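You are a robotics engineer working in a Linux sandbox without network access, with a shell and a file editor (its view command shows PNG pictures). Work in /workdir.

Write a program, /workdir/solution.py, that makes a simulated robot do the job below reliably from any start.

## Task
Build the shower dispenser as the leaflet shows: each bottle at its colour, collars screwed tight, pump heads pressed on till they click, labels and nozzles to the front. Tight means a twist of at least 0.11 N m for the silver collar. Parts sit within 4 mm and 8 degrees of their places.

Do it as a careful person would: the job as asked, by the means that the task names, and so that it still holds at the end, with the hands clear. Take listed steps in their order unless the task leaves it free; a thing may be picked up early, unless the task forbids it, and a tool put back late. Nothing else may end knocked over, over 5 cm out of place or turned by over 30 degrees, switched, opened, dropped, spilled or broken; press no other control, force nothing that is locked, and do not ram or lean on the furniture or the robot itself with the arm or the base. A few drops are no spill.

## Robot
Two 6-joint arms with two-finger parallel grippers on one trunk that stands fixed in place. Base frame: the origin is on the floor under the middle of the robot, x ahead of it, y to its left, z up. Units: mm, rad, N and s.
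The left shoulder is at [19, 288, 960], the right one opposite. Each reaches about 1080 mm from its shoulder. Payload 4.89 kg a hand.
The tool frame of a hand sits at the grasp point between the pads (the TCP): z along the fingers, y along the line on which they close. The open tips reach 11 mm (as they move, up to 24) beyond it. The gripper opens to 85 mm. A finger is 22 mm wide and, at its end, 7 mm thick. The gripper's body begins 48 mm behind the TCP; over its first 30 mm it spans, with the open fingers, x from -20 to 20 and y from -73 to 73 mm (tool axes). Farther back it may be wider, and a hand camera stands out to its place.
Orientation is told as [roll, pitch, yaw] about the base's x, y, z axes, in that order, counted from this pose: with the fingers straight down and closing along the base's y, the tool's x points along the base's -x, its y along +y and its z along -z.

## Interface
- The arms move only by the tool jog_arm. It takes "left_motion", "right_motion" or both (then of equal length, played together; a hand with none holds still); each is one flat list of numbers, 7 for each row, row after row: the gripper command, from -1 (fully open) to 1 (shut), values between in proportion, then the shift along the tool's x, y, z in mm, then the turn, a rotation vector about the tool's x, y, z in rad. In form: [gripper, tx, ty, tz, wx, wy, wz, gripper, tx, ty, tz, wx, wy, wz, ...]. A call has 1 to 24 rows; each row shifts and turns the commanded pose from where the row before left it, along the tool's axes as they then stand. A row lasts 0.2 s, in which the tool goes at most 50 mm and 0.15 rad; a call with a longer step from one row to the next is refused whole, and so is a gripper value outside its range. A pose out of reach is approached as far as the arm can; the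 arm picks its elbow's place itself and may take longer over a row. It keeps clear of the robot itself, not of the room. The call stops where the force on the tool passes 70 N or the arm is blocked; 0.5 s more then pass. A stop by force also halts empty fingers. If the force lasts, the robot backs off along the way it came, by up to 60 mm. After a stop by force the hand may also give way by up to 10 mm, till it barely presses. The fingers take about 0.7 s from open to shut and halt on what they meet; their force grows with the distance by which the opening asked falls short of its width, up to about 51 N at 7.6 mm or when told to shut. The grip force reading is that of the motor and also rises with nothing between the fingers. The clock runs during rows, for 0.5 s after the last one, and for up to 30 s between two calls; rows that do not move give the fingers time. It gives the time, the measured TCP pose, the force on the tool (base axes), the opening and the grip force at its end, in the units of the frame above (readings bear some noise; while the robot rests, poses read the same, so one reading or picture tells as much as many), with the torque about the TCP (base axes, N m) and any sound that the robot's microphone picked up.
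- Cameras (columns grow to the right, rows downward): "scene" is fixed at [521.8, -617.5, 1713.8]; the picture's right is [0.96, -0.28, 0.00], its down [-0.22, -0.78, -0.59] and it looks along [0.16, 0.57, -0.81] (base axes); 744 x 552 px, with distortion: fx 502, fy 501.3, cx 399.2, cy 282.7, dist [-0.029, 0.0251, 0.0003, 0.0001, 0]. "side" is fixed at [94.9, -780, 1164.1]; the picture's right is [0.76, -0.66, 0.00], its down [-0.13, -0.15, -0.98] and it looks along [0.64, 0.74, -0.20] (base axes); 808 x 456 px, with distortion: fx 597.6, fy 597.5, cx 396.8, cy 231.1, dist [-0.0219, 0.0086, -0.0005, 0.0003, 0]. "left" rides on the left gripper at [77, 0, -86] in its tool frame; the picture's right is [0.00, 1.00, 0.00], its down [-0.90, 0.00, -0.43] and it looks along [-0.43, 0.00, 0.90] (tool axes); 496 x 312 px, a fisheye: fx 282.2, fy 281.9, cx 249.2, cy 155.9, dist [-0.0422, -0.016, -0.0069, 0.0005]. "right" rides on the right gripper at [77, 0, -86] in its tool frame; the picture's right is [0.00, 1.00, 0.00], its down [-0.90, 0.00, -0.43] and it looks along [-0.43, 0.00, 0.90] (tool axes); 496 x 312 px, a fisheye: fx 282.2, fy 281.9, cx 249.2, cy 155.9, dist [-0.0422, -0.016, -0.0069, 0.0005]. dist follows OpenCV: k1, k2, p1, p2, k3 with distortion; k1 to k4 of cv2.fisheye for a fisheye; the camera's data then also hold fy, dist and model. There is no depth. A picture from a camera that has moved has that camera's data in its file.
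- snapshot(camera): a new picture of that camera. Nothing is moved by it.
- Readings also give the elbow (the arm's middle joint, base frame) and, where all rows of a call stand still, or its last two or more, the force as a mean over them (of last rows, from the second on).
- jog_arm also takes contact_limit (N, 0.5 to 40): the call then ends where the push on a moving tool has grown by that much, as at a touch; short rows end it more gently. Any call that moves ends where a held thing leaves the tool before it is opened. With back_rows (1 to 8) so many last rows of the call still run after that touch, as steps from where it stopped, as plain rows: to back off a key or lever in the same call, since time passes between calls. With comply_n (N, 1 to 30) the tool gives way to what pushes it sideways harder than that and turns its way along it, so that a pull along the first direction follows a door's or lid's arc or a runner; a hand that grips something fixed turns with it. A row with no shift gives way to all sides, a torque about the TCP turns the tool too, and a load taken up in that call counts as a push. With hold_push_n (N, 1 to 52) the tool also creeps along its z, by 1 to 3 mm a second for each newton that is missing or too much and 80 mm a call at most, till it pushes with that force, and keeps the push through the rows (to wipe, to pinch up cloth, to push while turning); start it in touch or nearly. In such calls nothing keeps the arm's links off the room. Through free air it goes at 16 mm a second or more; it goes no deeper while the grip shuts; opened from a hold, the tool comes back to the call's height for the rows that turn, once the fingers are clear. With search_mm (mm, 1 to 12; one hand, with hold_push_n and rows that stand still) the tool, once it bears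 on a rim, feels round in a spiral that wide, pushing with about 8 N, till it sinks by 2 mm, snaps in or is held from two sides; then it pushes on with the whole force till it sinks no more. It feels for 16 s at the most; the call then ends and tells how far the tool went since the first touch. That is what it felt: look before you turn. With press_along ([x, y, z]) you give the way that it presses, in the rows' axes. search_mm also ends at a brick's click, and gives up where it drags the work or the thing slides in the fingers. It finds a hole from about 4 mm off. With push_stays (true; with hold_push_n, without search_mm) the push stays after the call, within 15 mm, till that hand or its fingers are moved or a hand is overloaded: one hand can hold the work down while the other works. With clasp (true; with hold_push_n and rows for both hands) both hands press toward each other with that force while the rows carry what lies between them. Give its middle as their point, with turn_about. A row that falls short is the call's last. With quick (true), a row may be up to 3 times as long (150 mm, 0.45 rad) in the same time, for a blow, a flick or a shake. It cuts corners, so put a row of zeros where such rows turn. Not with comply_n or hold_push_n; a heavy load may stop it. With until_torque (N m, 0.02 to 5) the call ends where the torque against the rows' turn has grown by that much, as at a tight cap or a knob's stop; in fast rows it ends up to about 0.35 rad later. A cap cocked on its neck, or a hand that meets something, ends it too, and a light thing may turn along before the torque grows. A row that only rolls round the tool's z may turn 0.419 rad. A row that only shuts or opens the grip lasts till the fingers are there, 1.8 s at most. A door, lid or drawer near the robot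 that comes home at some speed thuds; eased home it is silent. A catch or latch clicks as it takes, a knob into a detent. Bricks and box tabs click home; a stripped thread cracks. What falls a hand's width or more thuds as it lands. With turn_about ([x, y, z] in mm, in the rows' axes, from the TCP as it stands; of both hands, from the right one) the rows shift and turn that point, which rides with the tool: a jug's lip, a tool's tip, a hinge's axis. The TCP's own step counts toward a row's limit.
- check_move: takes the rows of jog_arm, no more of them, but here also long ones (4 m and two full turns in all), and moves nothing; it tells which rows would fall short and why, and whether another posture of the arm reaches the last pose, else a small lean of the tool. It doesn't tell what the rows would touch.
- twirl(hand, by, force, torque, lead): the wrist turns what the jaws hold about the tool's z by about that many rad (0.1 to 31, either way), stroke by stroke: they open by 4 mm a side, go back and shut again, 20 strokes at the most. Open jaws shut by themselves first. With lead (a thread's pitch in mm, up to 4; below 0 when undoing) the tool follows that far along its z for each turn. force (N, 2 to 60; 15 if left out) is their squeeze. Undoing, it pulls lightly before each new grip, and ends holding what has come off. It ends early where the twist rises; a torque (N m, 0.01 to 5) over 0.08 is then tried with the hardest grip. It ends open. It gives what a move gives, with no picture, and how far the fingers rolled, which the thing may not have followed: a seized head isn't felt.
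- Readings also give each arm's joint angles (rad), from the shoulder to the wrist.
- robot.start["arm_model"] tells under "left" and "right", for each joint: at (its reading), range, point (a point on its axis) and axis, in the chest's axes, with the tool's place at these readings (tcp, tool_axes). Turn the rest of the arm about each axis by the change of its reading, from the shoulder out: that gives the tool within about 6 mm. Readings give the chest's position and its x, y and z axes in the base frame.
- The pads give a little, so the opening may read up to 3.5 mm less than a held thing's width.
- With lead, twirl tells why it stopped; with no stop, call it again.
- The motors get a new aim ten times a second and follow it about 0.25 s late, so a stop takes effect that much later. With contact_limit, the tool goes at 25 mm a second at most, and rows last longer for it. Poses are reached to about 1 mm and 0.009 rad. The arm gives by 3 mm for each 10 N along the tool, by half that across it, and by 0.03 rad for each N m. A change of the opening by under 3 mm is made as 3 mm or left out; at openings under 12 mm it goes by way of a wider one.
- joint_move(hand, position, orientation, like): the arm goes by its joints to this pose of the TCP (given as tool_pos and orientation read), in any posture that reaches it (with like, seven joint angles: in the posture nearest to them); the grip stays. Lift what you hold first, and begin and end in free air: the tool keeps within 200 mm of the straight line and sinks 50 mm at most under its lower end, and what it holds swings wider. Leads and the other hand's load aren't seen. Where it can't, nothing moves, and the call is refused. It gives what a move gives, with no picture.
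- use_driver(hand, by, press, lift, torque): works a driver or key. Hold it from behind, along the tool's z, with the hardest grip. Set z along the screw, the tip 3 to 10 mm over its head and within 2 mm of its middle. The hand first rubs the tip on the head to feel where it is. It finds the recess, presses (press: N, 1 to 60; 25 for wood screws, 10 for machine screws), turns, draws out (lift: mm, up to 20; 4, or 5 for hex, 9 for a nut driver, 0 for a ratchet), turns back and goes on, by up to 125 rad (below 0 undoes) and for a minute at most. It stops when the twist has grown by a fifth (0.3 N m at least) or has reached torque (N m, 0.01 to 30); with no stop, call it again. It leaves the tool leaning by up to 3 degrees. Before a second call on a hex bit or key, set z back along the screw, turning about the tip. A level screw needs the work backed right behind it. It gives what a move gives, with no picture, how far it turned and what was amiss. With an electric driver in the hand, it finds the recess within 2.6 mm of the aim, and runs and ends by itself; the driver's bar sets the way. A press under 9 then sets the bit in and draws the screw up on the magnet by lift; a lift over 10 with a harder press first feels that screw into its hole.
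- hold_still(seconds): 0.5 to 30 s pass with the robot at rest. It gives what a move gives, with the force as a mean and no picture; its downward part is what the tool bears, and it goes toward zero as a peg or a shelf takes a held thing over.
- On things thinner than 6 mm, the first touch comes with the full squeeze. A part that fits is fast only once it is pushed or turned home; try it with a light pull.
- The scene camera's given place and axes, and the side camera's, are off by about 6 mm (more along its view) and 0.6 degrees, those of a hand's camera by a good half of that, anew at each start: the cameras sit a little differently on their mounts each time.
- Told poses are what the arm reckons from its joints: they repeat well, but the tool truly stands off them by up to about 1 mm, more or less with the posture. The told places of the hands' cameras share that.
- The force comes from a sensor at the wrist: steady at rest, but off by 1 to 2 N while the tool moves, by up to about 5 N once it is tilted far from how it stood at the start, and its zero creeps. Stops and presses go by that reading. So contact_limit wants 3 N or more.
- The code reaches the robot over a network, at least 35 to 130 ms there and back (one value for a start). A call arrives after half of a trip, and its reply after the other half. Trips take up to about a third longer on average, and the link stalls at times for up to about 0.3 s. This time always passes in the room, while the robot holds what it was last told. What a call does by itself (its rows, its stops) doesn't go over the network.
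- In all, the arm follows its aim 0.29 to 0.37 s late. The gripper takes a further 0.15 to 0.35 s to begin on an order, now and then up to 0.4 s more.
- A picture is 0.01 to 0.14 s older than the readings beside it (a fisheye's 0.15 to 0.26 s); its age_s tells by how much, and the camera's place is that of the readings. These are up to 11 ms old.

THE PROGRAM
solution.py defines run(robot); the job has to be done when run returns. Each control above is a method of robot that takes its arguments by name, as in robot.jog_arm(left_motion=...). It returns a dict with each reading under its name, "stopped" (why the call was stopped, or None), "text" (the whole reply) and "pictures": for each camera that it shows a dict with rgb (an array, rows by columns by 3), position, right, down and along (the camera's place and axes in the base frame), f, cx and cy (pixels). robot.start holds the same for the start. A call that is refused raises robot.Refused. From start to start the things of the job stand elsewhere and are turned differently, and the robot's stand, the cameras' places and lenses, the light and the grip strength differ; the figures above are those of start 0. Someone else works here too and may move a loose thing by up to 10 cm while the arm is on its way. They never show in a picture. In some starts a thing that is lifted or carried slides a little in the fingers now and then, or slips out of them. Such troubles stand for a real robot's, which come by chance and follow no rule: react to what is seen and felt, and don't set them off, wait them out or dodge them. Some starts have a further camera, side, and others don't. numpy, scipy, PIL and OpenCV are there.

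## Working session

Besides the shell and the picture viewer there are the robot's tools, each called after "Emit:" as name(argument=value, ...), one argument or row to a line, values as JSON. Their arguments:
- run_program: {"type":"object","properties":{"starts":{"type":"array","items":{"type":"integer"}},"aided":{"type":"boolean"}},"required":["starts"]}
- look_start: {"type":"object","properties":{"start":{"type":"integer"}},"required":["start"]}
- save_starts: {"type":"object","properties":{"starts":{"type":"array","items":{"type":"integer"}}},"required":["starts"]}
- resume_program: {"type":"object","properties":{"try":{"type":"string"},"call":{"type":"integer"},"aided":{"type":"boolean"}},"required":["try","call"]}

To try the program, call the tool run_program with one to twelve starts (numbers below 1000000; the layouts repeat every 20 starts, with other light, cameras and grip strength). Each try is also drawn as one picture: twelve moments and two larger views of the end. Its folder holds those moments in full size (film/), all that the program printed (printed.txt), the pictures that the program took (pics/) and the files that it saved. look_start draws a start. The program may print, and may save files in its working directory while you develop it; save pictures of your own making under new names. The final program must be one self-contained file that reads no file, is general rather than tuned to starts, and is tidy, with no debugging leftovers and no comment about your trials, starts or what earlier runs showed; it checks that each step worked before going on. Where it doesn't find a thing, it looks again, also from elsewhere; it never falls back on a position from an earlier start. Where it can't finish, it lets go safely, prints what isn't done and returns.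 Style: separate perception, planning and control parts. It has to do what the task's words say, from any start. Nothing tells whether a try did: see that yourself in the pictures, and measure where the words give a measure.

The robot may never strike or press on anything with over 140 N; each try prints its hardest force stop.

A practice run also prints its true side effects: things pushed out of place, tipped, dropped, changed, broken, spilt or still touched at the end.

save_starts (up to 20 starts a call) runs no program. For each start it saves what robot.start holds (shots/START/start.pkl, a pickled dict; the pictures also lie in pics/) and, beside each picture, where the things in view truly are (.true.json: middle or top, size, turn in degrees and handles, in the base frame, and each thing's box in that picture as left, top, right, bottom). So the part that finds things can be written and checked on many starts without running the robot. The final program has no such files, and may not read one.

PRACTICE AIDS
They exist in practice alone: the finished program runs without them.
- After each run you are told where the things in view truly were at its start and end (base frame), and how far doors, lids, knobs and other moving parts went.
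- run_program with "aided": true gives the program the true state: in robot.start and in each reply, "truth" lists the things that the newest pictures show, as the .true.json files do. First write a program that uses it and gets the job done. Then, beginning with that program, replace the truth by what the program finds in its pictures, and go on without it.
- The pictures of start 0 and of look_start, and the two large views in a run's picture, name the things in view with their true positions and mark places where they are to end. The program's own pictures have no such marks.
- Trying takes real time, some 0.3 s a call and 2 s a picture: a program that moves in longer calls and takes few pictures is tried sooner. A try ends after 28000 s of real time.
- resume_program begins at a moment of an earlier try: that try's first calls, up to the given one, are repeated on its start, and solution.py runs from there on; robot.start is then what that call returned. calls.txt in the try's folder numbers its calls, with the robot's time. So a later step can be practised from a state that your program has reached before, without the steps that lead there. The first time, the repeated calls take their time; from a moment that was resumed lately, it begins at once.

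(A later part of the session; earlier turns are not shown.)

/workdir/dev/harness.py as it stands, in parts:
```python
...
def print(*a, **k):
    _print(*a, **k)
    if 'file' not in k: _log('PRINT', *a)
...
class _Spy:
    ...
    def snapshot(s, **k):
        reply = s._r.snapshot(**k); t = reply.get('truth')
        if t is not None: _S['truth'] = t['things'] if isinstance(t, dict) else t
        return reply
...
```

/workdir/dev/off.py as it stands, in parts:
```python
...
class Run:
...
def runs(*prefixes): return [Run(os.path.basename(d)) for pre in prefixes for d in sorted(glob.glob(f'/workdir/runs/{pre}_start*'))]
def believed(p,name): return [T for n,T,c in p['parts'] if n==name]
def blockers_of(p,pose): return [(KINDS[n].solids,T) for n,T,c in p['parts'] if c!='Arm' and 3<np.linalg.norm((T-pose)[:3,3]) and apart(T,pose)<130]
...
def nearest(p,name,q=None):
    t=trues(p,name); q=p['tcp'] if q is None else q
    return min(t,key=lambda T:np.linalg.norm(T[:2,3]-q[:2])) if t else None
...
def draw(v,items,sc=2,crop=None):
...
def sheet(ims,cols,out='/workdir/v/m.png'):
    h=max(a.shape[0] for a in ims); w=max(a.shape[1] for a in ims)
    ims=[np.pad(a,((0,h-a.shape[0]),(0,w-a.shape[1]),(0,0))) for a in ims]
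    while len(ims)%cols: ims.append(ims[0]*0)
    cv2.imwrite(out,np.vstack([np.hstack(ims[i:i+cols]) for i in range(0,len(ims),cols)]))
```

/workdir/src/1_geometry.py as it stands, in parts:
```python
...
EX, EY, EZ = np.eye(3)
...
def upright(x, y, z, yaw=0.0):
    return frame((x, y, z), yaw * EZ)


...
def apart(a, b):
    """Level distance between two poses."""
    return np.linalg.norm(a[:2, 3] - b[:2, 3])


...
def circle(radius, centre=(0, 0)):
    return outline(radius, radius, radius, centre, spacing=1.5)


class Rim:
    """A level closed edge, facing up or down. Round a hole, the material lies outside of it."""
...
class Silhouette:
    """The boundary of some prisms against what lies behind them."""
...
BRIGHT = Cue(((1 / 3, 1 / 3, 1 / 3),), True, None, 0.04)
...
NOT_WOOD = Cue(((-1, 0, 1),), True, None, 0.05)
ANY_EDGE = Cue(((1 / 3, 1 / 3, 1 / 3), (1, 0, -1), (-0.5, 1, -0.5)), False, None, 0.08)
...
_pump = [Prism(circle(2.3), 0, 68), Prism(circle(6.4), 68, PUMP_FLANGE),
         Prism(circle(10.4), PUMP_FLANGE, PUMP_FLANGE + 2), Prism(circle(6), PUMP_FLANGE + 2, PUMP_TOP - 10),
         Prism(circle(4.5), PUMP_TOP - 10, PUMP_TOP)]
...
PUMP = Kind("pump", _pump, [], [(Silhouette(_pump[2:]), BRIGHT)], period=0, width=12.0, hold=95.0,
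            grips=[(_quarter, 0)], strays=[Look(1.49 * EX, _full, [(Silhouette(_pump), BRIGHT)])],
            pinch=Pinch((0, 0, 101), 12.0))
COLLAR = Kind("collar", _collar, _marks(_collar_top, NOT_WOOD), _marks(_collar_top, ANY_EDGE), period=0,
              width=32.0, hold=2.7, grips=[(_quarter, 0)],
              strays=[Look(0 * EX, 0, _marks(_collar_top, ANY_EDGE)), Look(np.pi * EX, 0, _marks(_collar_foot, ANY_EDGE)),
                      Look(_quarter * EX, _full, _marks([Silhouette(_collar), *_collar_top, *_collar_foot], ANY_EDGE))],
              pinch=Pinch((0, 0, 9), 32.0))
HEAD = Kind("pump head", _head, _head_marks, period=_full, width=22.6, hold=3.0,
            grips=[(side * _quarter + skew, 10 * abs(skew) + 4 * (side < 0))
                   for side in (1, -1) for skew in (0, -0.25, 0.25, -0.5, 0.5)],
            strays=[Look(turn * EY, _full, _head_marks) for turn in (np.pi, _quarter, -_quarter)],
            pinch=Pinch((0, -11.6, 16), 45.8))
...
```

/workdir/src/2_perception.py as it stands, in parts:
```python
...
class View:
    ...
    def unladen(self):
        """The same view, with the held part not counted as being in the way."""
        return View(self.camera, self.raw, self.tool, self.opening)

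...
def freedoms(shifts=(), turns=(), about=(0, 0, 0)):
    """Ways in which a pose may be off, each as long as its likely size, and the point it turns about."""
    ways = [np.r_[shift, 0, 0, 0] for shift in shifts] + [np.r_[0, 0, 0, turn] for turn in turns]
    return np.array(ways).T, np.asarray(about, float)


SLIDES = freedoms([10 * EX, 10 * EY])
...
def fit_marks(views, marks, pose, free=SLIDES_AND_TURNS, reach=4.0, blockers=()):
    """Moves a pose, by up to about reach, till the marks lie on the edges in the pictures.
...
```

View /workdir/runs/011_start51/film.png

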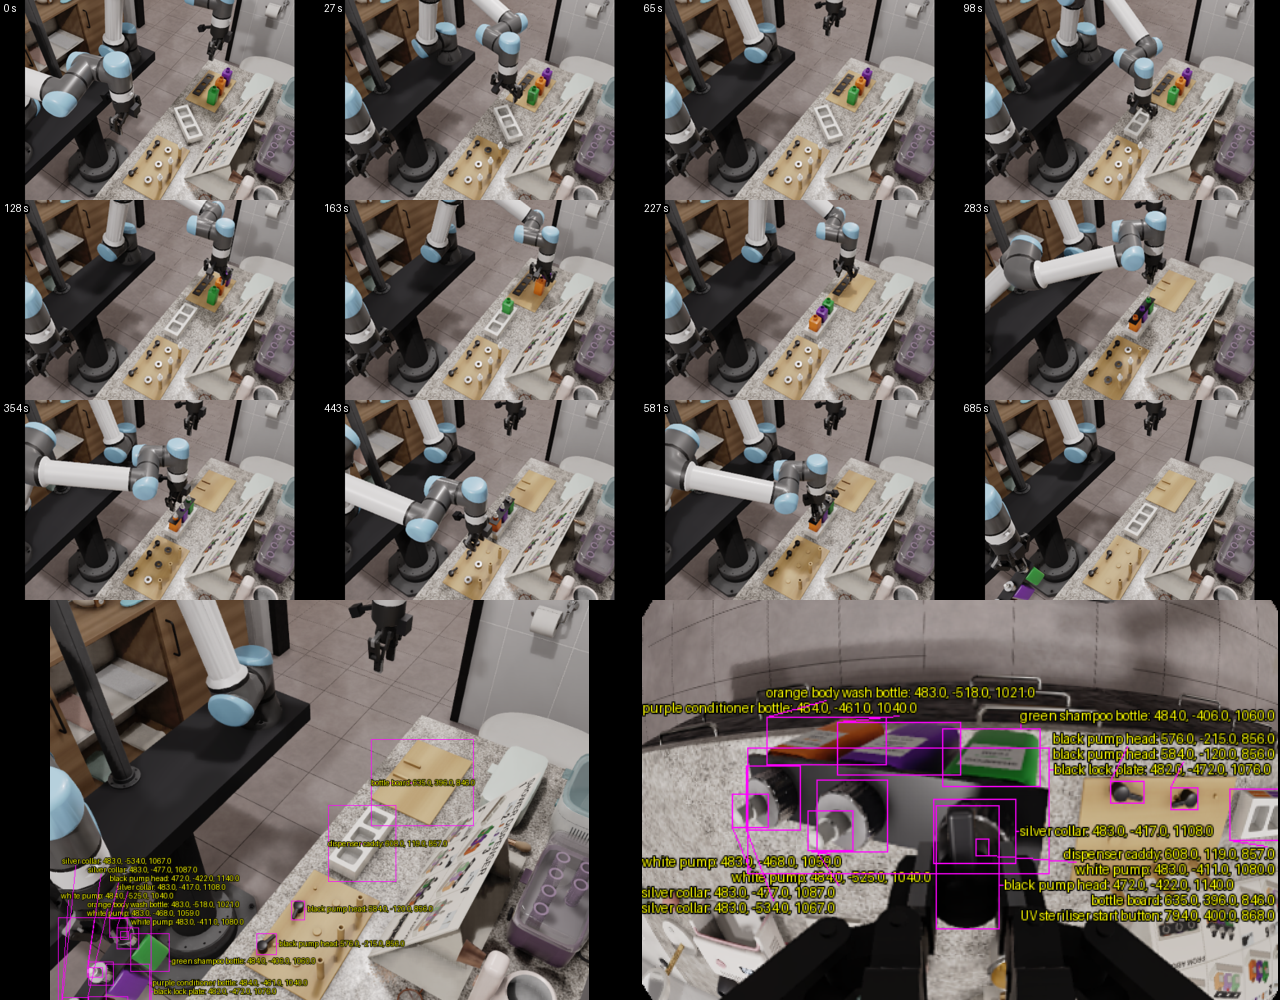

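```bash
cd /workdir && tail -48 runs/011_start51/calls.txt | cut -c1-260; grep -h "heard\|pressed" runs/011_start*/log.txt | head -40
```

```text
282 620.2 s jog_arm
283 624.6 s jog_arm
284 624.7 s snapshot
285 626.3 s jog_arm
286 629.1 s jog_arm
287 629.2 s snapshot
288 630.8 s jog_arm
289 635.8 s jog_arm
290 635.9 s snapshot
291 637.6 s jog_arm
292 640.3 s jog_arm
293 641.2 s jog_arm
294 642.2 s jog_arm
295 643.2 s jog_arm
296 644.1 s jog_arm
297 645.1 s jog_arm
298 646.1 s jog_arm
299 647.1 s jog_arm
300 648.0 s jog_arm
301 649.0 s jog_arm
302 650.0 s jog_arm
303 651.0 s jog_arm
304 652.0 s jog_arm
305 652.9 s jog_arm
306 653.9 s jog_arm
307 654.9 s jog_arm
308 656.7 s jog_arm
309 658.5 s jog_arm
310 660.0 s jog_arm
311 661.8 s jog_arm
312 662.8 s jog_arm
313 663.8 s jog_arm
314 664.8 s jog_arm
315 665.7 s jog_arm
316 666.7 s jog_arm
317 667.7 s jog_arm
318 668.7 s jog_arm
319 669.6 s jog_arm
320 670.6 s jog_arm
321 671.6 s jog_arm
322 672.6 s jog_arm
323 673.5 s jog_arm
324 674.5 s jog_arm
325 675.5 s jog_arm
326 676.5 s jog_arm
327 678.2 s jog_arm
328 679.8 s jog_arm
329 685.2 s jog_arm
688s pressed False 982.3 [0.4 0.1 5.9]
699s heard snap
700s pressed True 1002.0 [1.3 0.  7.2]
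989s pressed False 990.5 [ 4.4  2.1 14.5]
1009s pressed False 988.8 [ 2.2  0.9 13. ]
626s heard snap
627s pressed True 994.4 [ 0.  -0.7  5.8]
664s heard snap
665s pressed True 995.1 [ 0.7 -0.3  6.4]
703s heard snap
704s pressed True 995.9 [-0.3 -0.5  6.4]
617s heard snap
618s pressed True 993.0 [2.  0.6 9.3]
657s heard snap
658s pressed True 993.8 [1.6 0.3 9.4]
694s heard snap
695s pressed True 995.5 [-0.2  0.   5.2]
650s heard snap
651s pressed True 992.8 [ 0.1  0.4 14.8]
688s heard snap
689s pressed True 995.7 [ 0.2 -0.4  8.7]
725s heard snap
726s pressed True 996.5 [ 0.1 -0.6  4.8]
655s pressed False 984.9 [ 0.8 -0.5 15.1]
676s pressed False 990.9 [ 1.   0.2 14.5]
```

View /workdir/runs/011_start44/film.png

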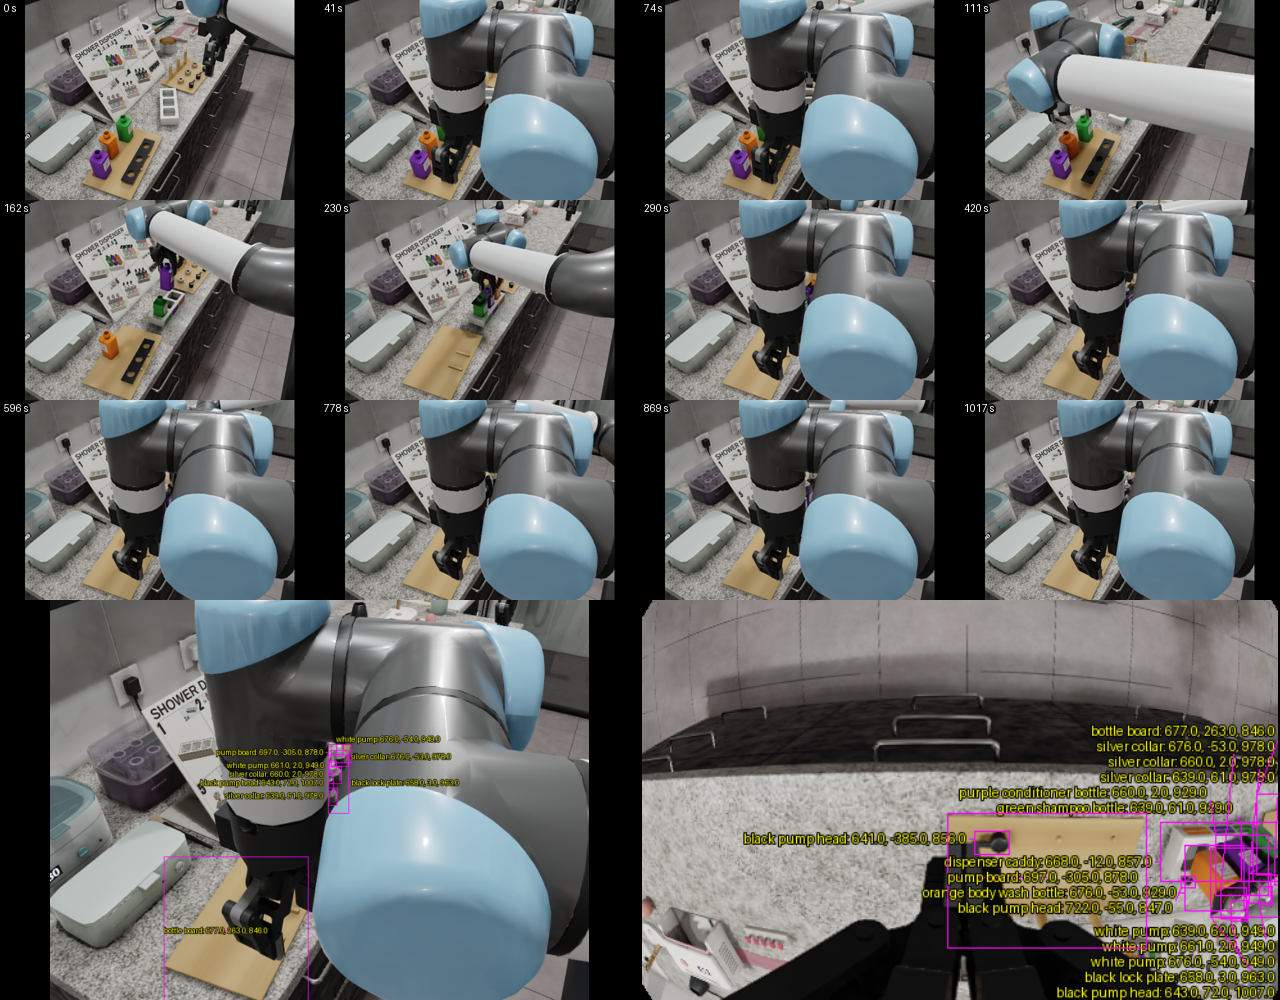

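```bash
cd /workdir && cat dev/lib.py && cat > solution.py <<'EOF'
import numpy as np, pickle
def run(robot):
    print(sorted(robot.start.keys()))
    def jog(rows, **k):
        r = robot.jog_arm(right_motion=[float(v) for row in rows for v in row], **k)
        return r
    def show(tag, r):
        print(tag, r['right_tool_pos'], r['right_wrist_force'], r['right_moment'], r['right_grip_width'], r['right_gripper_force'], r.get('heard'), str(r['stopped'])[:60])
    def truth(tag):
        r = robot.snapshot(camera='right'); t = r['truth']; t = t['things'] if isinstance(t, dict) else t
        print(tag, [(x['name'][-6:], x['centre'], x['yaw'], x['tilt']) for x in t if ('head' in x['name'] or 'green' in x['name']) and x['centre'][2] > 890])
        return r
    show('start', robot.start); truth('')
    for i in range(9):
        r = jog([(1, 0, 0, 2.5, 0, 0, 0)]); show(i, r)
        if i % 2: truth('')
    r = jog([(1, 0, 0, -8, 0, 0, 0)]); show('ease', r); truth('')
    r = jog([(0.1, 0, 0, 0, 0, 0, 0)]); show('open', r); truth('')
    z = r['right_tool_pos'][2]
    r = jog([(0.1, 0, 0, (z - 1035) / 2, 0, 0, 0)] * 2 + [(0.1, 0, 0, 0, 0, 0, 0)] * 2); show('up', r); truth('')
    r = jog([(1, 0, 0, 0, 0, 0, 0)]); show('shut', r); truth('')
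    r = jog([(1, 0, 0, 3, 0, 0, 0)] * 10, contact_limit=6.0); show('touch', r); truth('')
    for i in range(12):
        r = jog([(1, 0, 0, 2, 0, 0, 0)]); show(i, r)
        if r.get('heard') or r['right_wrist_force'][2] > 52: break
    truth('')
    r = jog([(1, 0, 0, -15, 0, 0, 0)] * 3 + [(1, 0, 0, 0, 0, 0, 0)] * 2); show('up', r); truth('')
    r = jog([(0.1, 0, 0, 0, 0, 0, 0)]); show('open', r)
    z = r['right_tool_pos'][2]
    r = jog([(0.1, 0, 0, (z - 996) / 10, 0, 0, 0)] * 10 + [(0.1, 0, 0, 0, 0, 0, 0)] * 2, contact_limit=6.0); show('down', r)
    r = jog([(1, 0, 0, 0, 0, 0, 0)]); show('shut', r); truth('')
    for i in range(8):
        r = jog([(1, 0, 0, 0, 0, 0, -0.05)] + [(1, 0, 0, 0, 0, 0, 0)] * 2); show('turn', r)
        if i % 2: truth('')
        if abs(r['right_moment'][2]) > .25: break
    r = jog([(0.1, 0, 0, 0, 0, 0, 0)]); show('open', r); truth('')
EOF
```

```text
import numpy as np, cv2, pickle, time
from scipy.spatial.transform import Rotation as Rot
DOWN=np.diag([-1.,1.,-1.])
def rz(a): c,s=np.cos(a),np.sin(a); return np.array([[c,-s,0],[s,c,0],[0,0,1.]])
def ry(a): c,s=np.cos(a),np.sin(a); return np.array([[c,0,s],[0,1,0],[-s,0,c]])
def rx(a): c,s=np.cos(a),np.sin(a); return np.array([[1,0,0],[0,c,-s],[0,s,c]])
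def R_of(rpy): return Rot.from_euler('xyz',rpy).as_matrix()@DOWN
def tool(yaw,pitch=0.): return rz(yaw)@ry(-pitch)@DOWN   # pitch>0: fingers lean toward the heading
class Arm:
    def __init__(s,robot,side): s.r=robot; s.side=side; s.g=-1.; s.upd(robot.start); s.cp,s.cR=s.p.copy(),s.R.copy()
    def upd(s,d):
        s.d=d; k=s.side
        s.p=np.array(d[k+'_tool_pos'],float); s.R=R_of(d[k+'_orientation']); s.F=np.array(d[k+'_wrist_force']); s.M=np.array(d[k+'_moment']); s.w=d[k+'_grip_width']; s.q=np.array(d[k+'_joint angles']); s.gf=d[k+'_gripper_force']
        return d
    def rows(s,p0,R0,p,R,step,astep,g):
        rv=Rot.from_matrix(R0.T@R).as_rotvec(); n=int(max(1,np.ceil(np.linalg.norm(p-p0)/step),np.ceil(np.linalg.norm(rv)/astep)))
        out=[]; Rk=R0; dR=Rot.from_rotvec(rv/n).as_matrix()
        for i in range(n): out.append([g,*(Rk.T@(p-p0)/n),*(rv/n)]); Rk=Rk@dR
        return out
    def jog(s,rows,**kw):
        for i in range(0,len(rows),24):
            d=s.upd(s.r.jog_arm(**{s.side+'_motion':[float(v) for r in rows[i:i+24] for v in r]},**kw))
            if d['stopped']: break
        return d
    def go(s,p,R=None,step=45,astep=.14,hold=0,**kw):
        R=s.R if R is None else R; p=np.array(p,float)
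        d=s.jog(s.rows(s.p,s.R,p,R,step,astep,s.g)+[[s.g,0,0,0,0,0,0]]*hold,**kw)
        return d
    def grip(s,w):
        s.g=float(np.clip(1-2*w/85.,-1,1)); return s.jog([[s.g,0,0,0,0,0,0]])
    def info(s,tag=''):
        print(tag,s.side,'t',s.d['t'],'p',s.p,'o',s.d[s.side+'_orientation'],'F',s.F,'M',s.M,'w',s.w,'gf',s.gf,'stop',s.d['stopped'],{k:v for k,v in s.d.items() if not k.startswith(('left','right','chest')) and k not in('t','text','pictures','stopped','truth','arm_model')},flush=True)
    def snap(s,name):
        d=s.r.snapshot(camera=s.side); p=dict(d['pictures'][s.side]); p['tcp']=s.p.copy(); p['R']=s.R.copy(); p['truth']=d.get('truth')
        pickle.dump(p,open(name+'.pkl','wb')); return p
def things(d,name):
    t=d['truth']; t=t['things'] if isinstance(t,dict) else t
    return sorted([x for x in t if name in x['name'] and 'size' in x and (name=='board' or 'board' not in x['name'])],key=lambda x:x['centre'][1])
def wrap(a): return (a+np.pi)%(2*np.pi)-np.pi
def tru(robot,A,name,k=0,tag=None):
    d=robot.snapshot(camera=A.side)
    p=dict(d['pictures'][A.side]); p['tcp']=A.p.copy(); p['R']=A.R.copy(); p['truth']=d.get('truth')
    if tag: pickle.dump(p,open(tag+'.pkl','wb'))
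    t=things(d,name); print('   truth',tag,[(x['centre'],x['yaw'],x['tilt']) for x in t if x['centre'][2]>856 or 'collar' not in name]); return t
def turn(A,p,y0,y1):
    n=int(np.ceil(abs(y1-y0)/2.5))+0 or 1; p0=A.p.copy()
    for i in range(1,n+1): A.go(p0+(np.array(p)-p0)*i/n,tool(y0+(y1-y0)*i/n),hold=2)
```

Emit:
resume_program(
  try="011_start51",
  call=292,
  aided=true,
)

```text
start 51: the program ran to its end; ended at 691 s after 55 calls; force stops 0; side effects: none; picture: runs/012_start51/film.png
truly, at the start (base frame, mm): dispenser caddy middle [641.0, 120.0, 857.0], turned 141.0 degrees; green shampoo bottle middle [674.0, 316.0, 899.0], turned -91.0 degrees; white pump middle [699.0, -52.0, 906.0], turned -88.0 degrees; purple conditioner bottle middle [675.0, 476.0, 899.0], turned -91.0 degrees; white pump middle [703.0, -132.0, 906.0], turned -88.0 degrees; orange body wash bottle middle [675.0, 396.0, 899.0], turned -91.0 degrees; white pump middle [706.0, -212.0, 906.0], turned -88.0 degrees; black lock plate middle [585.0, 396.0, 857.0], turned -91.0 degrees; silver collar middle [642.0, -55.0, 855.0], turned -88.0 degrees; black pump head middle [583.0, -58.0, 856.0], turned 2.0 degrees; silver collar middle [646.0, -135.0, 855.0], turned -88.0 degrees; black pump head middle [584.0, -120.0, 856.0], turned 14.0 degrees; silver collar middle [649.0, -214.0, 855.0], turned -88.0 degrees; black pump head middle [576.0, -215.0, 856.0], turned 167.0 degrees; pump board middle [641.0, -135.0, 878.0], turned -88.0 degrees; bottle board middle [635.0, 396.0, 846.0], turned -91.0 degrees
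truly, at the end (base frame, mm): dispenser caddy middle [608.0, 119.0, 857.0], turned -90.0 degrees; green shampoo bottle middle [608.0, 179.0, 901.0], turned -92.0 degrees; white pump middle [607.0, 179.0, 921.0], turned -65.0 degrees; purple conditioner bottle middle [608.0, 119.0, 901.0], turned -93.0 degrees; white pump middle [608.0, 119.0, 921.0], turned -109.0 degrees; orange body wash bottle middle [608.0, 59.0, 901.0], turned -93.0 degrees; white pump middle [609.0, 58.0, 921.0], turned -92.0 degrees; black lock plate middle [608.0, 120.0, 935.0], turned -90.0 degrees; silver collar middle [608.0, 179.0, 950.0], turned -84.0 degrees; black pump head middle [597.0, 175.0, 978.0], turned -65.0 degrees; silver collar middle [608.0, 119.0, 950.0], turned -85.0 degrees; black pump head middle [584.0, -120.0, 856.0], turned 14.0 degrees; silver collar middle [608.0, 59.0, 950.0], turned -89.0 degrees; black pump head middle [576.0, -215.0, 856.0], turned 167.0 degrees; bottle board middle [635.0, 396.0, 846.0], turned -91.0 degrees; shower dispenser leaflet middle [859.0, 84.0, 971.0], turned -90.0 degrees
truly, parts that move: wax pot's bail turns from 0 (shut) to 180 (open) degrees: -0 at the start, -0 to -0 on the way, -0 at the end; UV steriliser start button slides from 0 (shut) to 2 (open) mm: -0 at the start, -0 to -0 on the way, -0 at the end; steamer nozzle turns from 0 (shut) to 30 (open) degrees: -0 at the start, -0 to -0 on the way, -0 at the end; nail drawer slides from 0 (shut) to 360 (open) mm: 0 at the start, 0 to 0 on the way, 0 at the end
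2] [0.08, 0.01, 0.03] 0.0 40.7 None None
2 [607.0, 179.8, 1016.1] [0.8, -0.2, 11.0] [0.02, 0.05, 0.02] 0.0 40.9 None None
3 [607.2, 180.0, 1016.0] [0.3, -0.9, 14.7] [0.08, 0.04, 0.02] 0.0 40.9 None None
4 [607.0, 180.0, 1015.9] [0.3, -0.4, 17.9] [0.01, 0.04, 0.02] 0.0 40.5 None None
5 [607.1, 180.1, 1015.9] [0.4, -1.0, 20.3] [0.06, 0.11, 0.03] 0.0 40.9 None None
6 [606.9, 179.9, 1015.8] [0.8, -0.3, 22.8] [0.0, 0.06, 0.01] 0.0 40.6 None None
7 [607.2, 179.5, 1015.6] [-0.3, 0.3, 26.5] [-0.04, 0.12, 0.01] 0.0 41.1 None None
8 [606.9, 179.6, 1015.6] [0.5, -0.3, 29.6] [-0.01, 0.12, 0.02] 0.0 40.7 None None
9 [607.5, 180.2, 1011.2] [-0.1, -1.0, 26.4] [-0.05, 0.11, 0.03] 0.0 41.5 snap None
 [('bottle', [608.0, 179.0, 901.0], -92.0, 0), ('p head', [597.0, 180.0, 978.0], -88.0, 1)]
up [606.9, 179.6, 1040.5] [0.2, 0.0, -0.3] [-0.02, 0.05, 0.01] 0.0 36.0 None None
 [('bottle', [608.0, 179.0, 901.0], -92.0, 0), ('p head', [596.0, 179.0, 978.0], -88.0, 0)]
open [606.8, 179.6, 1041.8] [0.9, 0.0, -0.9] [-0.01, 0.14, 0.01] 38.1 0.1 None None
down [606.9, 179.7, 995.7] [0.5, 0.2, 0.5] [-0.04, 0.1, 0.02] 38.1 0.1 None None
shut [606.9, 179.7, 995.8] [0.5, 0.2, 1.1] [-0.03, 0.1, 0.02] 22.7 50.8 None None
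 [('bottle', [608.0, 179.0, 901.0], -92.0, 0), ('p head', [596.0, 179.0, 978.0], -88.0, 0)]
turn [606.9, 179.7, 995.8] [0.7, -0.4, 3.3] [0.05, 0.09, 0.02] 22.7 50.8 None None
turn [606.8, 179.7, 995.8] [0.7, -0.4, 0.9] [0.06, 0.08, 0.01] 22.7 51.1 None None
 [('bottle', [608.0, 179.0, 901.0], -92.0, 0), ('p head', [596.0, 178.0, 978.0], -82.0, 0)]
turn [606.8, 179.8, 995.8] [0.8, -0.3, 3.1] [0.03, 0.11, 0.02] 22.7 50.8 None None
turn [606.7, 179.8, 995.8] [0.2, -0.3, 2.9] [0.02, 0.03, 0.03] 22.7 50.7 None None
 [('bottle', [608.0, 179.0, 901.0], -92.0, 0), ('p head', [597.0, 177.0, 978.0], -77.0, 0)]
turn [606.6, 179.6, 995.8] [0.7, -0.3, 2.9] [-0.01, 0.11, 0.02] 22.7 50.7 None None
turn [606.6, 179.6, 995.8] [0.5, -0.1, 0.7] [0.0, 0.07, 0.02] 22.7 50.5 None None
 [('bottle', [608.0, 179.0, 901.0], -92.0, 0), ('p head', [597.0, 176.0, 978.0], -71.0, 0)]
turn [606.6, 179.6, 995.8] [0.8, 0.2, 2.5] [-0.05, 0.1, 0.02] 22.7 50.9 None None
turn [606.6, 179.6, 995.8] [0.9, -0.2, 3.0] [0.0, 0.11, 0.03] 22.7 50.9 None None
 [('bottle', [608.0, 179.0, 901.0], -92.0, 0), ('p head', [597.0, 175.0, 978.0], -65.0, 0)]
open [606.6, 179.7, 995.7] [0.8, -0.1, 0.4] [0.0, 0.13, 0.03] 38.4 0.0 None None
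 [('bottle', [608.0, 179.0, 901.0], -92.0, 0), ('p head', [597.0, 175.0, 978.0], -65.0, 0)]
```

```bash
cd /workdir && head -30 runs/012_start51/printed.txt | cut -c1-250
```

```text
['arm_model', 'chest axes', 'chest position', 'left_elbow', 'left_grip_width', 'left_gripper_force', 'left_joint angles', 'left_moment', 'left_orientation', 'left_tool_pos', 'left_wrist_force', 'pictures', "right joints allow a turn about the tool's 
start [607.0, 179.4, 1003.2] [0.4, -0.2, 0.5] [0.01, 0.08, 0.02] 22.7 50.8 None stopped in row 10 (right hand): the force on the tool change
 [('bottle', [608.0, 179.0, 901.0], -93.0, 0), ('p head', [596.0, 179.0, 986.0], -88.0, 2)]
0 [607.2, 179.6, 1003.2] [0.4, -0.1, 3.7] [0.0, 0.04, 0.03] 22.7 51.1 None None
1 [607.4, 179.8, 1002.8] [-0.1, -0.5, 9.0] [-0.02, 0.06, 0.01] 22.7 50.7 None None
 [('bottle', [608.0, 179.0, 901.0], -93.0, 0), ('p head', [596.0, 179.0, 986.0], -88.0, 2)]
2 [607.3, 179.4, 1002.4] [0.8, -0.1, 11.2] [-0.02, 0.11, 0.02] 22.7 50.7 None None
3 [607.1, 179.6, 1001.1] [1.2, 0.1, 13.0] [-0.03, 0.14, 0.02] 22.7 50.7 None None
 [('bottle', [608.0, 179.0, 901.0], -93.0, 0), ('p head', [596.0, 179.0, 984.0], -88.0, 2)]
4 [607.4, 179.9, 1000.7] [0.5, -0.4, 17.8] [-0.04, 0.15, 0.02] 22.7 50.6 None None
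5 [607.3, 179.8, 1000.2] [0.8, -0.5, 20.8] [-0.03, 0.13, 0.01] 22.7 50.9 None None
 [('bottle', [608.0, 179.0, 901.0], -93.0, 0), ('p head', [596.0, 179.0, 983.0], -88.0, 2)]
6 [607.7, 180.2, 999.7] [-0.2, -1.4, 24.8] [-0.04, 0.14, 0.03] 22.7 50.6 None None
7 [607.3, 180.2, 999.1] [0.1, -1.3, 27.6] [-0.04, 0.12, 0.02] 22.7 50.5 None None
 [('bottle', [608.0, 179.0, 901.0], -93.0, 0), ('p head', [596.0, 180.0, 982.0], -88.0, 3)]
8 [607.2, 180.0, 997.5] [-0.1, -1.0, 29.9] [-0.07, 0.07, 0.02] 22.7 50.7 None None
ease [607.2, 180.0, 997.6] [1.1, -0.2, 16.7] [0.01, 0.07, 0.01] 22.7 50.7 None None
 [('bottle', [608.0, 179.0, 901.0], -92.0, 0), ('p head', [596.0, 180.0, 982.0], -88.0, 2)]
open [607.2, 179.9, 997.8] [0.3, 0.0, 0.4] [0.0, 0.05, 0.02] 38.4 0.1 None None
 [('bottle', [608.0, 179.0, 901.0], -92.0, 0), ('p head', [596.0, 179.0, 982.0], -88.0, 2)]
up [606.9, 179.7, 1026.4] [0.3, -0.3, -0.2] [0.03, 0.06, 0.01] 38.4 0.1 None None
 [('bottle', [608.0, 179.0, 901.0], -92.0, 0), ('p head', [596.0, 179.0, 982.0], -88.0, 2)]
shut [606.9, 179.7, 1026.3] [0.1, 0.1, -0.2] [-0.02, 0.03, 0.01] 0.0 36.4 None None
 [('bottle', [608.0, 179.0, 901.0], -92.0, 0), ('p head', [596.0, 179.0, 982.0], -88.0, 2)]
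touch [607.0, 179.9, 1016.4] [0.3, -0.5, 1.0] [0.06, 0.02, 0.02] 0.0 36.9 None stopped in row 6 (right hand): the force on the tool changed
 [('bottle', [608.0, 179.0, 901.0], -92.0, 0), ('p head', [596.0, 179.0, 982.0], -88.0, 1)]
0 [607.1, 179.9, 1016.3] [0.3, -0.7, 4.0] [0.08, 0.01, 0.02] 0.0 40.9 None None
1 [607.2, 180.0, 1016.2] [0.3, -0.7, 7.2] [0.08, 0.01, 0.03] 0.0 40.7 None None
2 [607.0, 179.8, 1016.1] [0.8, -0.2, 11.0] [0.02, 0.05, 0.02] 0.0 40.9 None None
3 [607.2, 180.0, 1016.0] [0.3, -0.9, 14.7] [0.08, 0.04, 0.02] 0.0 40.9 None None
```

```bash
cd /workdir
grep -n "" runs/011_start44/log.txt | sed -n '1,8p' | cut -c1-200; awk '$1+0>=325 && $1+0<=500' runs/011_start44/log.txt | cut -c1-170 | grep -v "roll 0.03"
```

```text
1:62s #12 refit board sup 0.69 n572 d [-1.9  4.1  0. ] -0.2 err [-20.5 568.8  -0.4   9.1   0. ]
2:62s #12 refit board sup 0.92 n622 d [-4.   1.4  0. ] 0.4 err [-1.7  0.3 -0.4 -0.3  0. ]
3:62s #12 sight green bottle ['[728.6 189.8 845.6] 9 t0 err [ 0.6  0.8 -0.4  0.6  0. ]']
4:62s #12 sight purple bottle ['[706.6 348.  845.6] 9 t0 err [ 1.6  0.  -0.4  1.5  0. ]']
5:62s #12 sight orange bottle ['[730.2 274.3 845.6] 83 t0 err [-0.8  0.3 -0.4 -2.3  0. ]']
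6:62s #12 sight green bottle []
7:62s #12 sight purple bottle []
8:62s #12 sight orange bottle []
330s lowered pump True off [0.6 0.5 0.6] F [-0.3 -0.1  1.5]
336s #49 refit caddy sup 0.95 n115 d [-0.2  0.4  0. ] 0.1 err [-1.8  0.7 -0.4 -0.6  0. ]
336s #49 refit pump top sup 0.75 n73 d [0.6 0.5 0. ] 0.0 err [-1.2  0.5 -0.9 -0.   0. ]
340s #50 refit collar sup 0.76 n90 d [-0.8  1.1  0. ] 1.8 err [-1.9  1.6 -0.4  0.   0. ]
345s #51 refit collar sup 0.77 n90 d [-0.4 -0.1  0. ] -0.1 err [-2.3  1.5 -0.4 -0.   0. ]
347s took collar w 32.0 yaw 2 lean 0 cost 0 at [ 702.  -223.8  871.3]
351s #52 refit caddy sup 0.91 n94 d [0.4 0.1 0. ] 0.1 err [-1.4  0.9 -0.4 -0.5  0. ]
351s #52 grip collar w 32.0 sup 0.63 d [ 1.2 -0.  -1.2] [ 0.   3.2 -0. ] prior err [-2.3  0.8 -0.1 -0.   1. ]
351s #52 refit pump top sup 0.92 n73 d [-0.1  0.   0. ] 0.0 err [-0.7  0.9 -0.9 -0.   0. ]
374s FEEL [668.9  44.9 973.5] None
374s lowered collar True off [ 1.6  4.5 -0.6] F [-4.  -6.9  9.1]
377s roll 2.32 -> -2.79 z 972.2 F [-0.1 -3.8  6.1] M 0.040 False
390s roll 5.60 -> -2.80 z 966.9 F [-2.9  0.2 -0.2] M 0.010 False
402s roll 5.60 -> -2.79 z 965.2 F [-2.5  0.4  0.5] M 0.030 False
415s roll 4.49 -> -1.69 z 964.3 F [-3.   0.   0.1] M 0.020 False
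424s stopped stopped in row 9 (right hand): the torque grew by the amount asked; the commanded pose is now the measured one
424s roll 1.20 -> 2.33 z 964.0 F [-0.6  0.4  0. ] M 0.000 True
447s #53 refit collar sup 0.73 n90 d [-0.9  0.3  0. ] -1.0 err [-2.7  1.4 -0.4  0.   0. ]
452s #54 refit collar sup 0.70 n90 d [-0.4  0.1  0. ] 0.0 err [-3.1  1.5 -0.4 -0.   0. ]
454s took collar w 32.0 yaw -1 lean 0 cost 0 at [ 700.4 -303.8  871.5]
458s #55 refit caddy sup 0.71 n102 d [-0.2 -0.7  0. ] -1.2 err [-1.6 -9.9 -0.4  0.3  0. ]
458s #55 grip collar w 32.0 sup 0.61 d [ 1.2 -0.  -1.4] [0.  3.1 0. ] prior err [-2.9  0.2 -0.1  0.   0. ]
458s #55 refit pump top sup 0.14 n72 d [-0.3  0.   0. ] 0.0 err [-1.8 -8.  -0.9  0.   0. ]
479s FEEL [665.4 -24.9 989.9] None
479s lowered collar False off [-2.2 -3.6 15.6] F [1.8 1.6 8. ]
479s PRINT The collar did not go home; aiming again.
490s #58 refit caddy sup 0.85 n276 d [ 0.6 -0.2  0. ] -0.3 err [-1.4 -0.2 -0.4  0.2  0. ]
490s #58 refit caddy sup 0.39 n303 d [0.7 0.2 0. ] -0.3 err [-61.    0.2  -0.4   0.3   0. ]
490s #58 refit caddy sup 0.33 n214 d [-1.4  0.4  0. ] -0.4 err [ -3.5 -61.8  -0.4  89.7   0. ]
494s #59 refit caddy sup 0.93 n98 d [0.3 0.8 0. ] -0.0 err [-1.1  0.6 -0.4  0.2  0. ]
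494s #59 grip collar w 32.0 sup 0.60 d [ 1.3  0.  -1.3] [-0.   3.3 -0. ] prior err [-2.2  0.8 -0.2 -0.   0. ]
494s #59 refit pump top sup 0.89 n72 d [-0.9 -1.4  0. ] 0.0 err [-0.9  1.  -0.9  0.   0. ]
500s lowered collar True off [-0.4  0.4  0.6] F [-0.4  0.3  0.6]
```

```bash
cd /workdir && awk '$1+0>=215 && $1+0<=260' runs/011_start34/log.txt | cut -c1-200 | head -30; for s in 34 44 46 47 50 51; do echo == $s; grep -E "refit (collar|pump head) sup|refit collar top|refit pump top" runs/011_start$s/log.txt | sed -E 's/.*#([0-9]+) refit (.*) sup ([0-9.]+).*err \[ *([^ ]+) +([^ ]+).*/\2:\3(\4,\5)/' | head -24 | tr '\n' ' '; echo; done
```

```text
219s #32 refit lock plate sup 0.90 n296 d [-0.8  0.6  0. ] -0.1 err [-0.7  1.8 -0.4  0.4  0. ]
223s #33 refit lock plate sup 0.83 n241 d [-0.3  0.5  0. ] 0.0 err [-0.9  2.3 -0.4  0.4  0. ]
226s took lock plate w 40.0 yaw 86 lean 0 cost 1 at [638.1 277.  876.9]
229s #34 refit caddy sup 0.96 n61 d [-0.1  0.1  0. ] -0.4 err [ 0.3  2.2 -0.3  0.5  0. ]
229s #34 grip lock plate w 40.0 sup 0.51 d [ 1.5  0.  -2.2] [-0.   0.5  0. ] prior err [-0.   1.6 -0.  -0.1  1. ]
229s #34 refit green bottle top sup 0.00 n0 d [0. 0. 0.] 0.0 err [ 0.7  2.  -0.3 -0.9  0. ]
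229s #34 refit purple bottle top sup 0.97 n33 d [0.1 1.4 0. ] 0.0 err [ 0.8  2.5 -0.3  0.9  0. ]
229s #34 refit orange bottle top sup 1.00 n33 d [0.1 0.2 0. ] 0.0 err [ 0.8  1.7 -0.3 -0.5  0. ]
231s stopped stopped in row 5 (left hand): the held thing left the tool; the commanded pose is now the measured one
231s PRINT Starting anew: the lock plate slipped out of the fingers.
244s #37 sight lock plate []
256s #40 sight lock plate []
== 34

== 44
pump top:0.71(-1.1,0.8) pump top:0.76(-1.7,1.1) pump top:0.75(-1.2,0.5) collar:0.76(-1.9,1.6) collar:0.77(-2.3,1.5) pump top:0.92(-0.7,0.9) collar:0.73(-2.7,1.4) collar:0.70(-3.1,1.5) pump top:0.14(-1.8,-8.) pump top:0.89(-0.9,1.) collar:0.74(-2.3,1.4) collar:0.71(-2.8,1.6) pump top:0.83(-0.9,1.1) pump head:0.89(-1.2,-0.5) pump head:0.83(-1.2,-0.9) collar top:0.75(-1.6,1.) pump head:0.37(4.,-0.8) pump head:0.30(2.4,3.) pump head:0.27(3.7,1.4) pump head:0.91(-1.1,-0.3) pump head:0.87(-1.2,-0.8) collar top:0.37(5.,-5.1) collar top:0.36(21.4,-11.6) collar top:0.42(23.4,-7.4) 
== 46
pump top:0.72(0.5,-0.1) pump top:0.78(-0.1,0.4) pump top:0.74(0.4,0.5) collar:0.75(0.1,0.5) collar:0.69(0.3,0.6) pump top:0.87(0.6,-0.3) collar:0.78(0.2,0.5) collar:0.68(-0.1,0.6) pump top:0.86(0.,0.7) collar:0.76(-0.2,-0.3) collar:0.67(-0.2,0.) pump top:0.91(0.4,-0.3) pump head:0.91(0.2,0.9) pump head:0.91(0.2,1.2) collar top:0.82(-0.7,1.2) pump head:0.81(0.6,-0.1) pump head:0.88(0.3,-0.1) pump head:0.93(0.2,0.4) collar top:0.77(-0.1,0.3) pump head:0.83(-0.1,-0.3) pump head:0.89(-0.,0.3) pump head:0.93(0.1,0.6) collar top:0.77(-0.3,1.3) pump head:0.94(-0.2,-1.9) 
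== 47
pump top:0.52(-0.4,0.4) pump top:0.64(0.1,0.9) pump top:0.62(-0.1,0.8) collar:0.84(-1.2,1.) collar:0.77(-1.3,1.1) pump top:0.81(-0.3,1.1) collar:0.76(-0.1,1.) collar:0.72(-0.3,1.3) pump top:0.76(0.3,1.1) collar:0.74(-0.1,0.9) collar:0.69(-0.5,1.1) pump top:0.76(0.1,1.2) pump head:0.87(-1.1,0.8) pump head:0.80(-1.2,1.2) collar top:0.77(0.1,1.8) pump head:0.74(-0.,0.2) pump head:0.90(-1.4,1.1) pump head:0.85(-1.3,1.4) collar top:0.70(-0.7,0.8) pump head:0.76(0.1,-0.2) pump head:0.87(0.,1.1) pump head:0.85(-0.2,1.1) collar top:0.64(-0.9,1.3) pump head:0.88(-0.1,-1.) 
== 50
pump top:0.76(-0.4,0.7) pump top:0.85(0.,-0.2) pump top:0.83(-0.1,0.4) collar:0.77(-1.1,0.1) collar:0.74(-1.1,0.2) pump top:0.89(-0.7,0.5) collar:0.76(-1.5,0.3) collar:0.73(-1.6,0.5) pump top:0.95(-0.,-0.3) collar:0.69(-0.8,0.3) collar:0.73(-1.,0.4) pump top:0.86(-1.1,0.9) pump head:0.84(-0.,-0.1) pump head:0.82(-0.2,-0.2) collar top:0.80(-0.9,0.6) pump head:0.73(-0.1,0.6) pump head:0.91(-0.7,-0.4) pump head:0.79(-0.4,-0.4) collar top:0.71(-1.5,0.1) pump head:0.74(-0.,0.) pump head:0.89(-0.,-0.) pump head:0.81(-0.2,-0.3) collar top:0.74(-0.8,0.2) pump head:0.86(0.1,-0.1) 
== 51
pump top:0.77(-0.3,0.7) pump top:0.77(-0.5,0.8) pump top:0.72(-0.2,0.7) collar:0.81(-0.3,1.1) collar:0.75(-0.9,1.1) pump top:0.98(-0.3,0.7) collar:0.76(-1.6,1.1) collar:0.76(-1.9,1.3) pump top:0.90(-0.4,1.) collar:0.75(-1.3,0.8) collar:0.77(-1.7,1.2) pump top:0.82(-0.7,0.8) pump head:0.92(-1.,-0.3) pump head:0.86(-1.2,-0.3) collar top:0.82(-1.,1.3) 
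```

```bash
cd /workdir && cat > /tmp/a.py <<'EOF'
exec(open('/workdir/dev/off.py').read())
ims=[]
for name in ('011_start44','011_start46'):
    r=Run(name)
    ps=[p for p in r.P.values() if p['tag'].startswith('fit_collars')][:3]
    for p in ps:
        v=p['v'].unladen()
        if p['held']:
            T=nearest(p,'white pump',p['tcp']); T=T@upright(0,0,0)
            T=min(believed(p,'pump'),key=lambda T:apart(T,p['tool']))
            f=fit_marks([v],PUMP.top,T,freedoms([1.5*EX,1.5*EY]),2.5)
            ims.append(draw(v,[(PUMP.top,f.pose),(COLLAR.top,p['held'][1])],4,55))
        else:
            T=min(believed(p,'collar'),key=lambda T:apart(T,p['tool']))
            f=fit_marks([v],COLLAR.marks,T)
            ims.append(draw(v,[(COLLAR,f.pose)],4,55))
sheet(ims,3)
EOF
python /tmp/a.py
```

```text
(no output)
```

View /workdir/v/m.png

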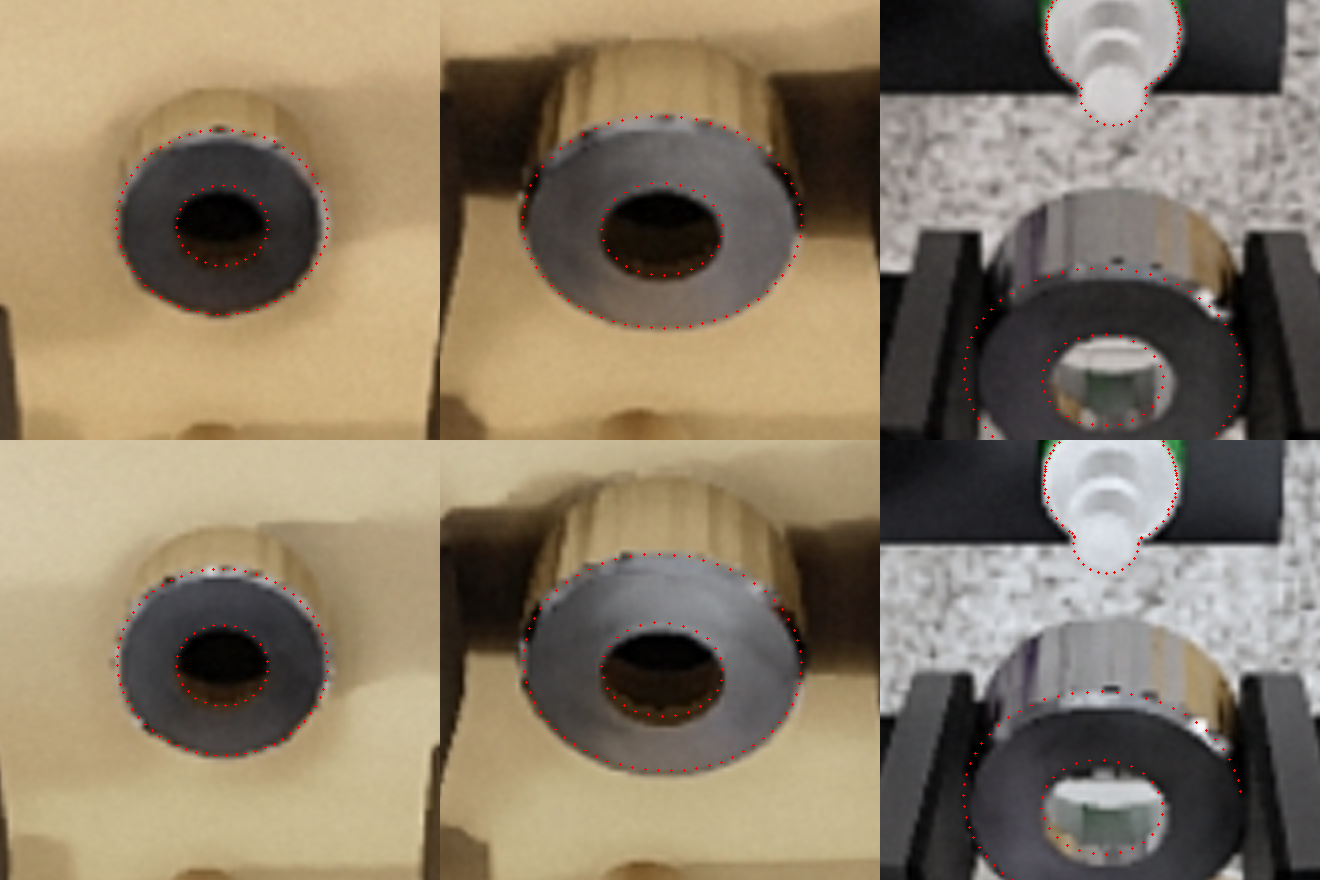

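```bash
cd /workdir && grep -h -A1 FEEL runs/009_start*/log.txt runs/008_start0/log.txt | cut -c1-150; cat > dev/aimerr.py <<'EOF'
exec(open('/workdir/dev/off.py').read())
def tool_err(p,T,U): return (T-U)[:3,3]@p['tool'][:3,:3]
variants={'old':COLLAR.marks,
 'r15.8z17.2':[(Rim(circle(15.8),17.2),NOT_WOOD),(Rim(circle(6.6),18,hole=True),NOT_WOOD)],
 'outer':[(Rim(circle(15.8),17.2),NOT_WOOD)],
 'holeBRIGHT':[(Rim(circle(15.8),17.2),NOT_WOOD),(Rim(circle(6.5),18,hole=True),BRIGHT)],
 'holeonly':[(Rim(circle(6.5),18,hole=True),BRIGHT)]}
tops={'old':COLLAR.top,'low':[(Rim(circle(15.8),17.2),ANY_EDGE),(Rim(circle(6.6),18,hole=True),ANY_EDGE)],'stem':None}
R={k:[] for k in variants}; H={k:[] for k in tops}; S={k:[] for k in variants}
for r in runs(*sys.argv[1:]):
    for n,p in r.P.items():
        if n+2 not in r.P or not p['tag'].endswith('-take') or not r[n+2]['held']: continue
        q=r[n+2]
        if p['tag'].startswith('fit_collars'):
            P=min(believed(q,'pump'),key=lambda T:apart(T,q['tool'])); f=fit_marks([q['v']],PUMP.top,P,freedoms([1.5*EX,1.5*EY]),2.5,blockers_of(q,P))
            if f.support<.5: continue
            ep=tool_err(q,f.pose,nearest(q,'white pump'))
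            T=min(believed(p,'collar'),key=lambda T:apart(T,p['tool']))
            for k,m in variants.items():
                f=fit_marks([p['v']],m,T,SLIDES); R[k].append(np.r_[(tool_err(p,f.pose,nearest(p,'collar'))-ep)[:2],ep[:2]]); S[k].append(f.support)
        if p['tag'].startswith('fit_heads'):
            T=min(believed(p,'pump head'),key=lambda T:apart(T,p['tool'])); f=fit_marks([p['v']],HEAD.marks,T); eh=tool_err(p,f.pose,nearest(p,'head'))
            C=min(believed(q,'collar'),key=lambda T:apart(T,q['tool'])); P=min(believed(q,'pump'),key=lambda T:apart(T,q['tool']))
            for k,m in tops.items():
                f=fit_marks([q['v']],m or [(Silhouette(_pump[3:]),BRIGHT)],C if m else P,freedoms([1.5*EX,1.5*EY]),2.5)
                ec=tool_err(q,f.pose,nearest(q,'white pump'))
                if f.support>.5 and np.hypot(*ec[:2])<5: H[k].append(np.r_[(eh-ec)[:2],ec[:2],f.support])
for k,a in R.items(): a=np.array(a); print('collar',k,len(a),a.mean(0),a.std(0),'max',np.abs(a[:,0]).max().round(1),'sup',np.mean(S[k]).round(2),np.min(S[k]).round(2))
for k,a in H.items(): a=np.array(a); print('head',k,len(a),a.mean(0),a.std(0),'max',np.abs(a[:,0]).max().round(1))
EOF
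python dev/aimerr.py 009 011
```

```text
256s FEEL [619.7  32.4 954.5] None
256s lowered lock plate True off [2.2 4.1 0.8] F [ 0.7 -2.4  8.9]
collar old 35 [0.76 0.15 0.21 0.49] [0.49 0.51 0.62 0.64] max 1.6 sup 0.75 0.67
collar r15.8z17.2 35 [0.2  0.22 0.21 0.49] [0.48 0.47 0.62 0.64] max 1.0 sup 0.76 0.67
collar outer 35 [0.28 0.26 0.21 0.49] [0.47 0.48 0.62 0.64] max 1.0 sup 0.83 0.72
collar holeBRIGHT 35 [0.06 0.27 0.21 0.49] [0.46 0.45 0.62 0.64] max 1.0 sup 0.75 0.55
collar holeonly 35 [-0.04  0.17  0.21  0.49] [0.5  0.41 0.62 0.64] max 1.1 sup 0.81 0.52
head old 32 [-0.7  -0.05  0.63  0.67  0.71] [0.86 0.87 0.83 0.86 0.05] max 2.8
head low 32 [-0.21  0.27  0.14  0.35  0.79] [0.84 0.69 0.79 0.79 0.05] max 2.2
head stem 32 [ 0.6   0.21 -0.67  0.41  0.8 ] [1.7  0.7  1.64 0.67 0.08] max 4.2
```

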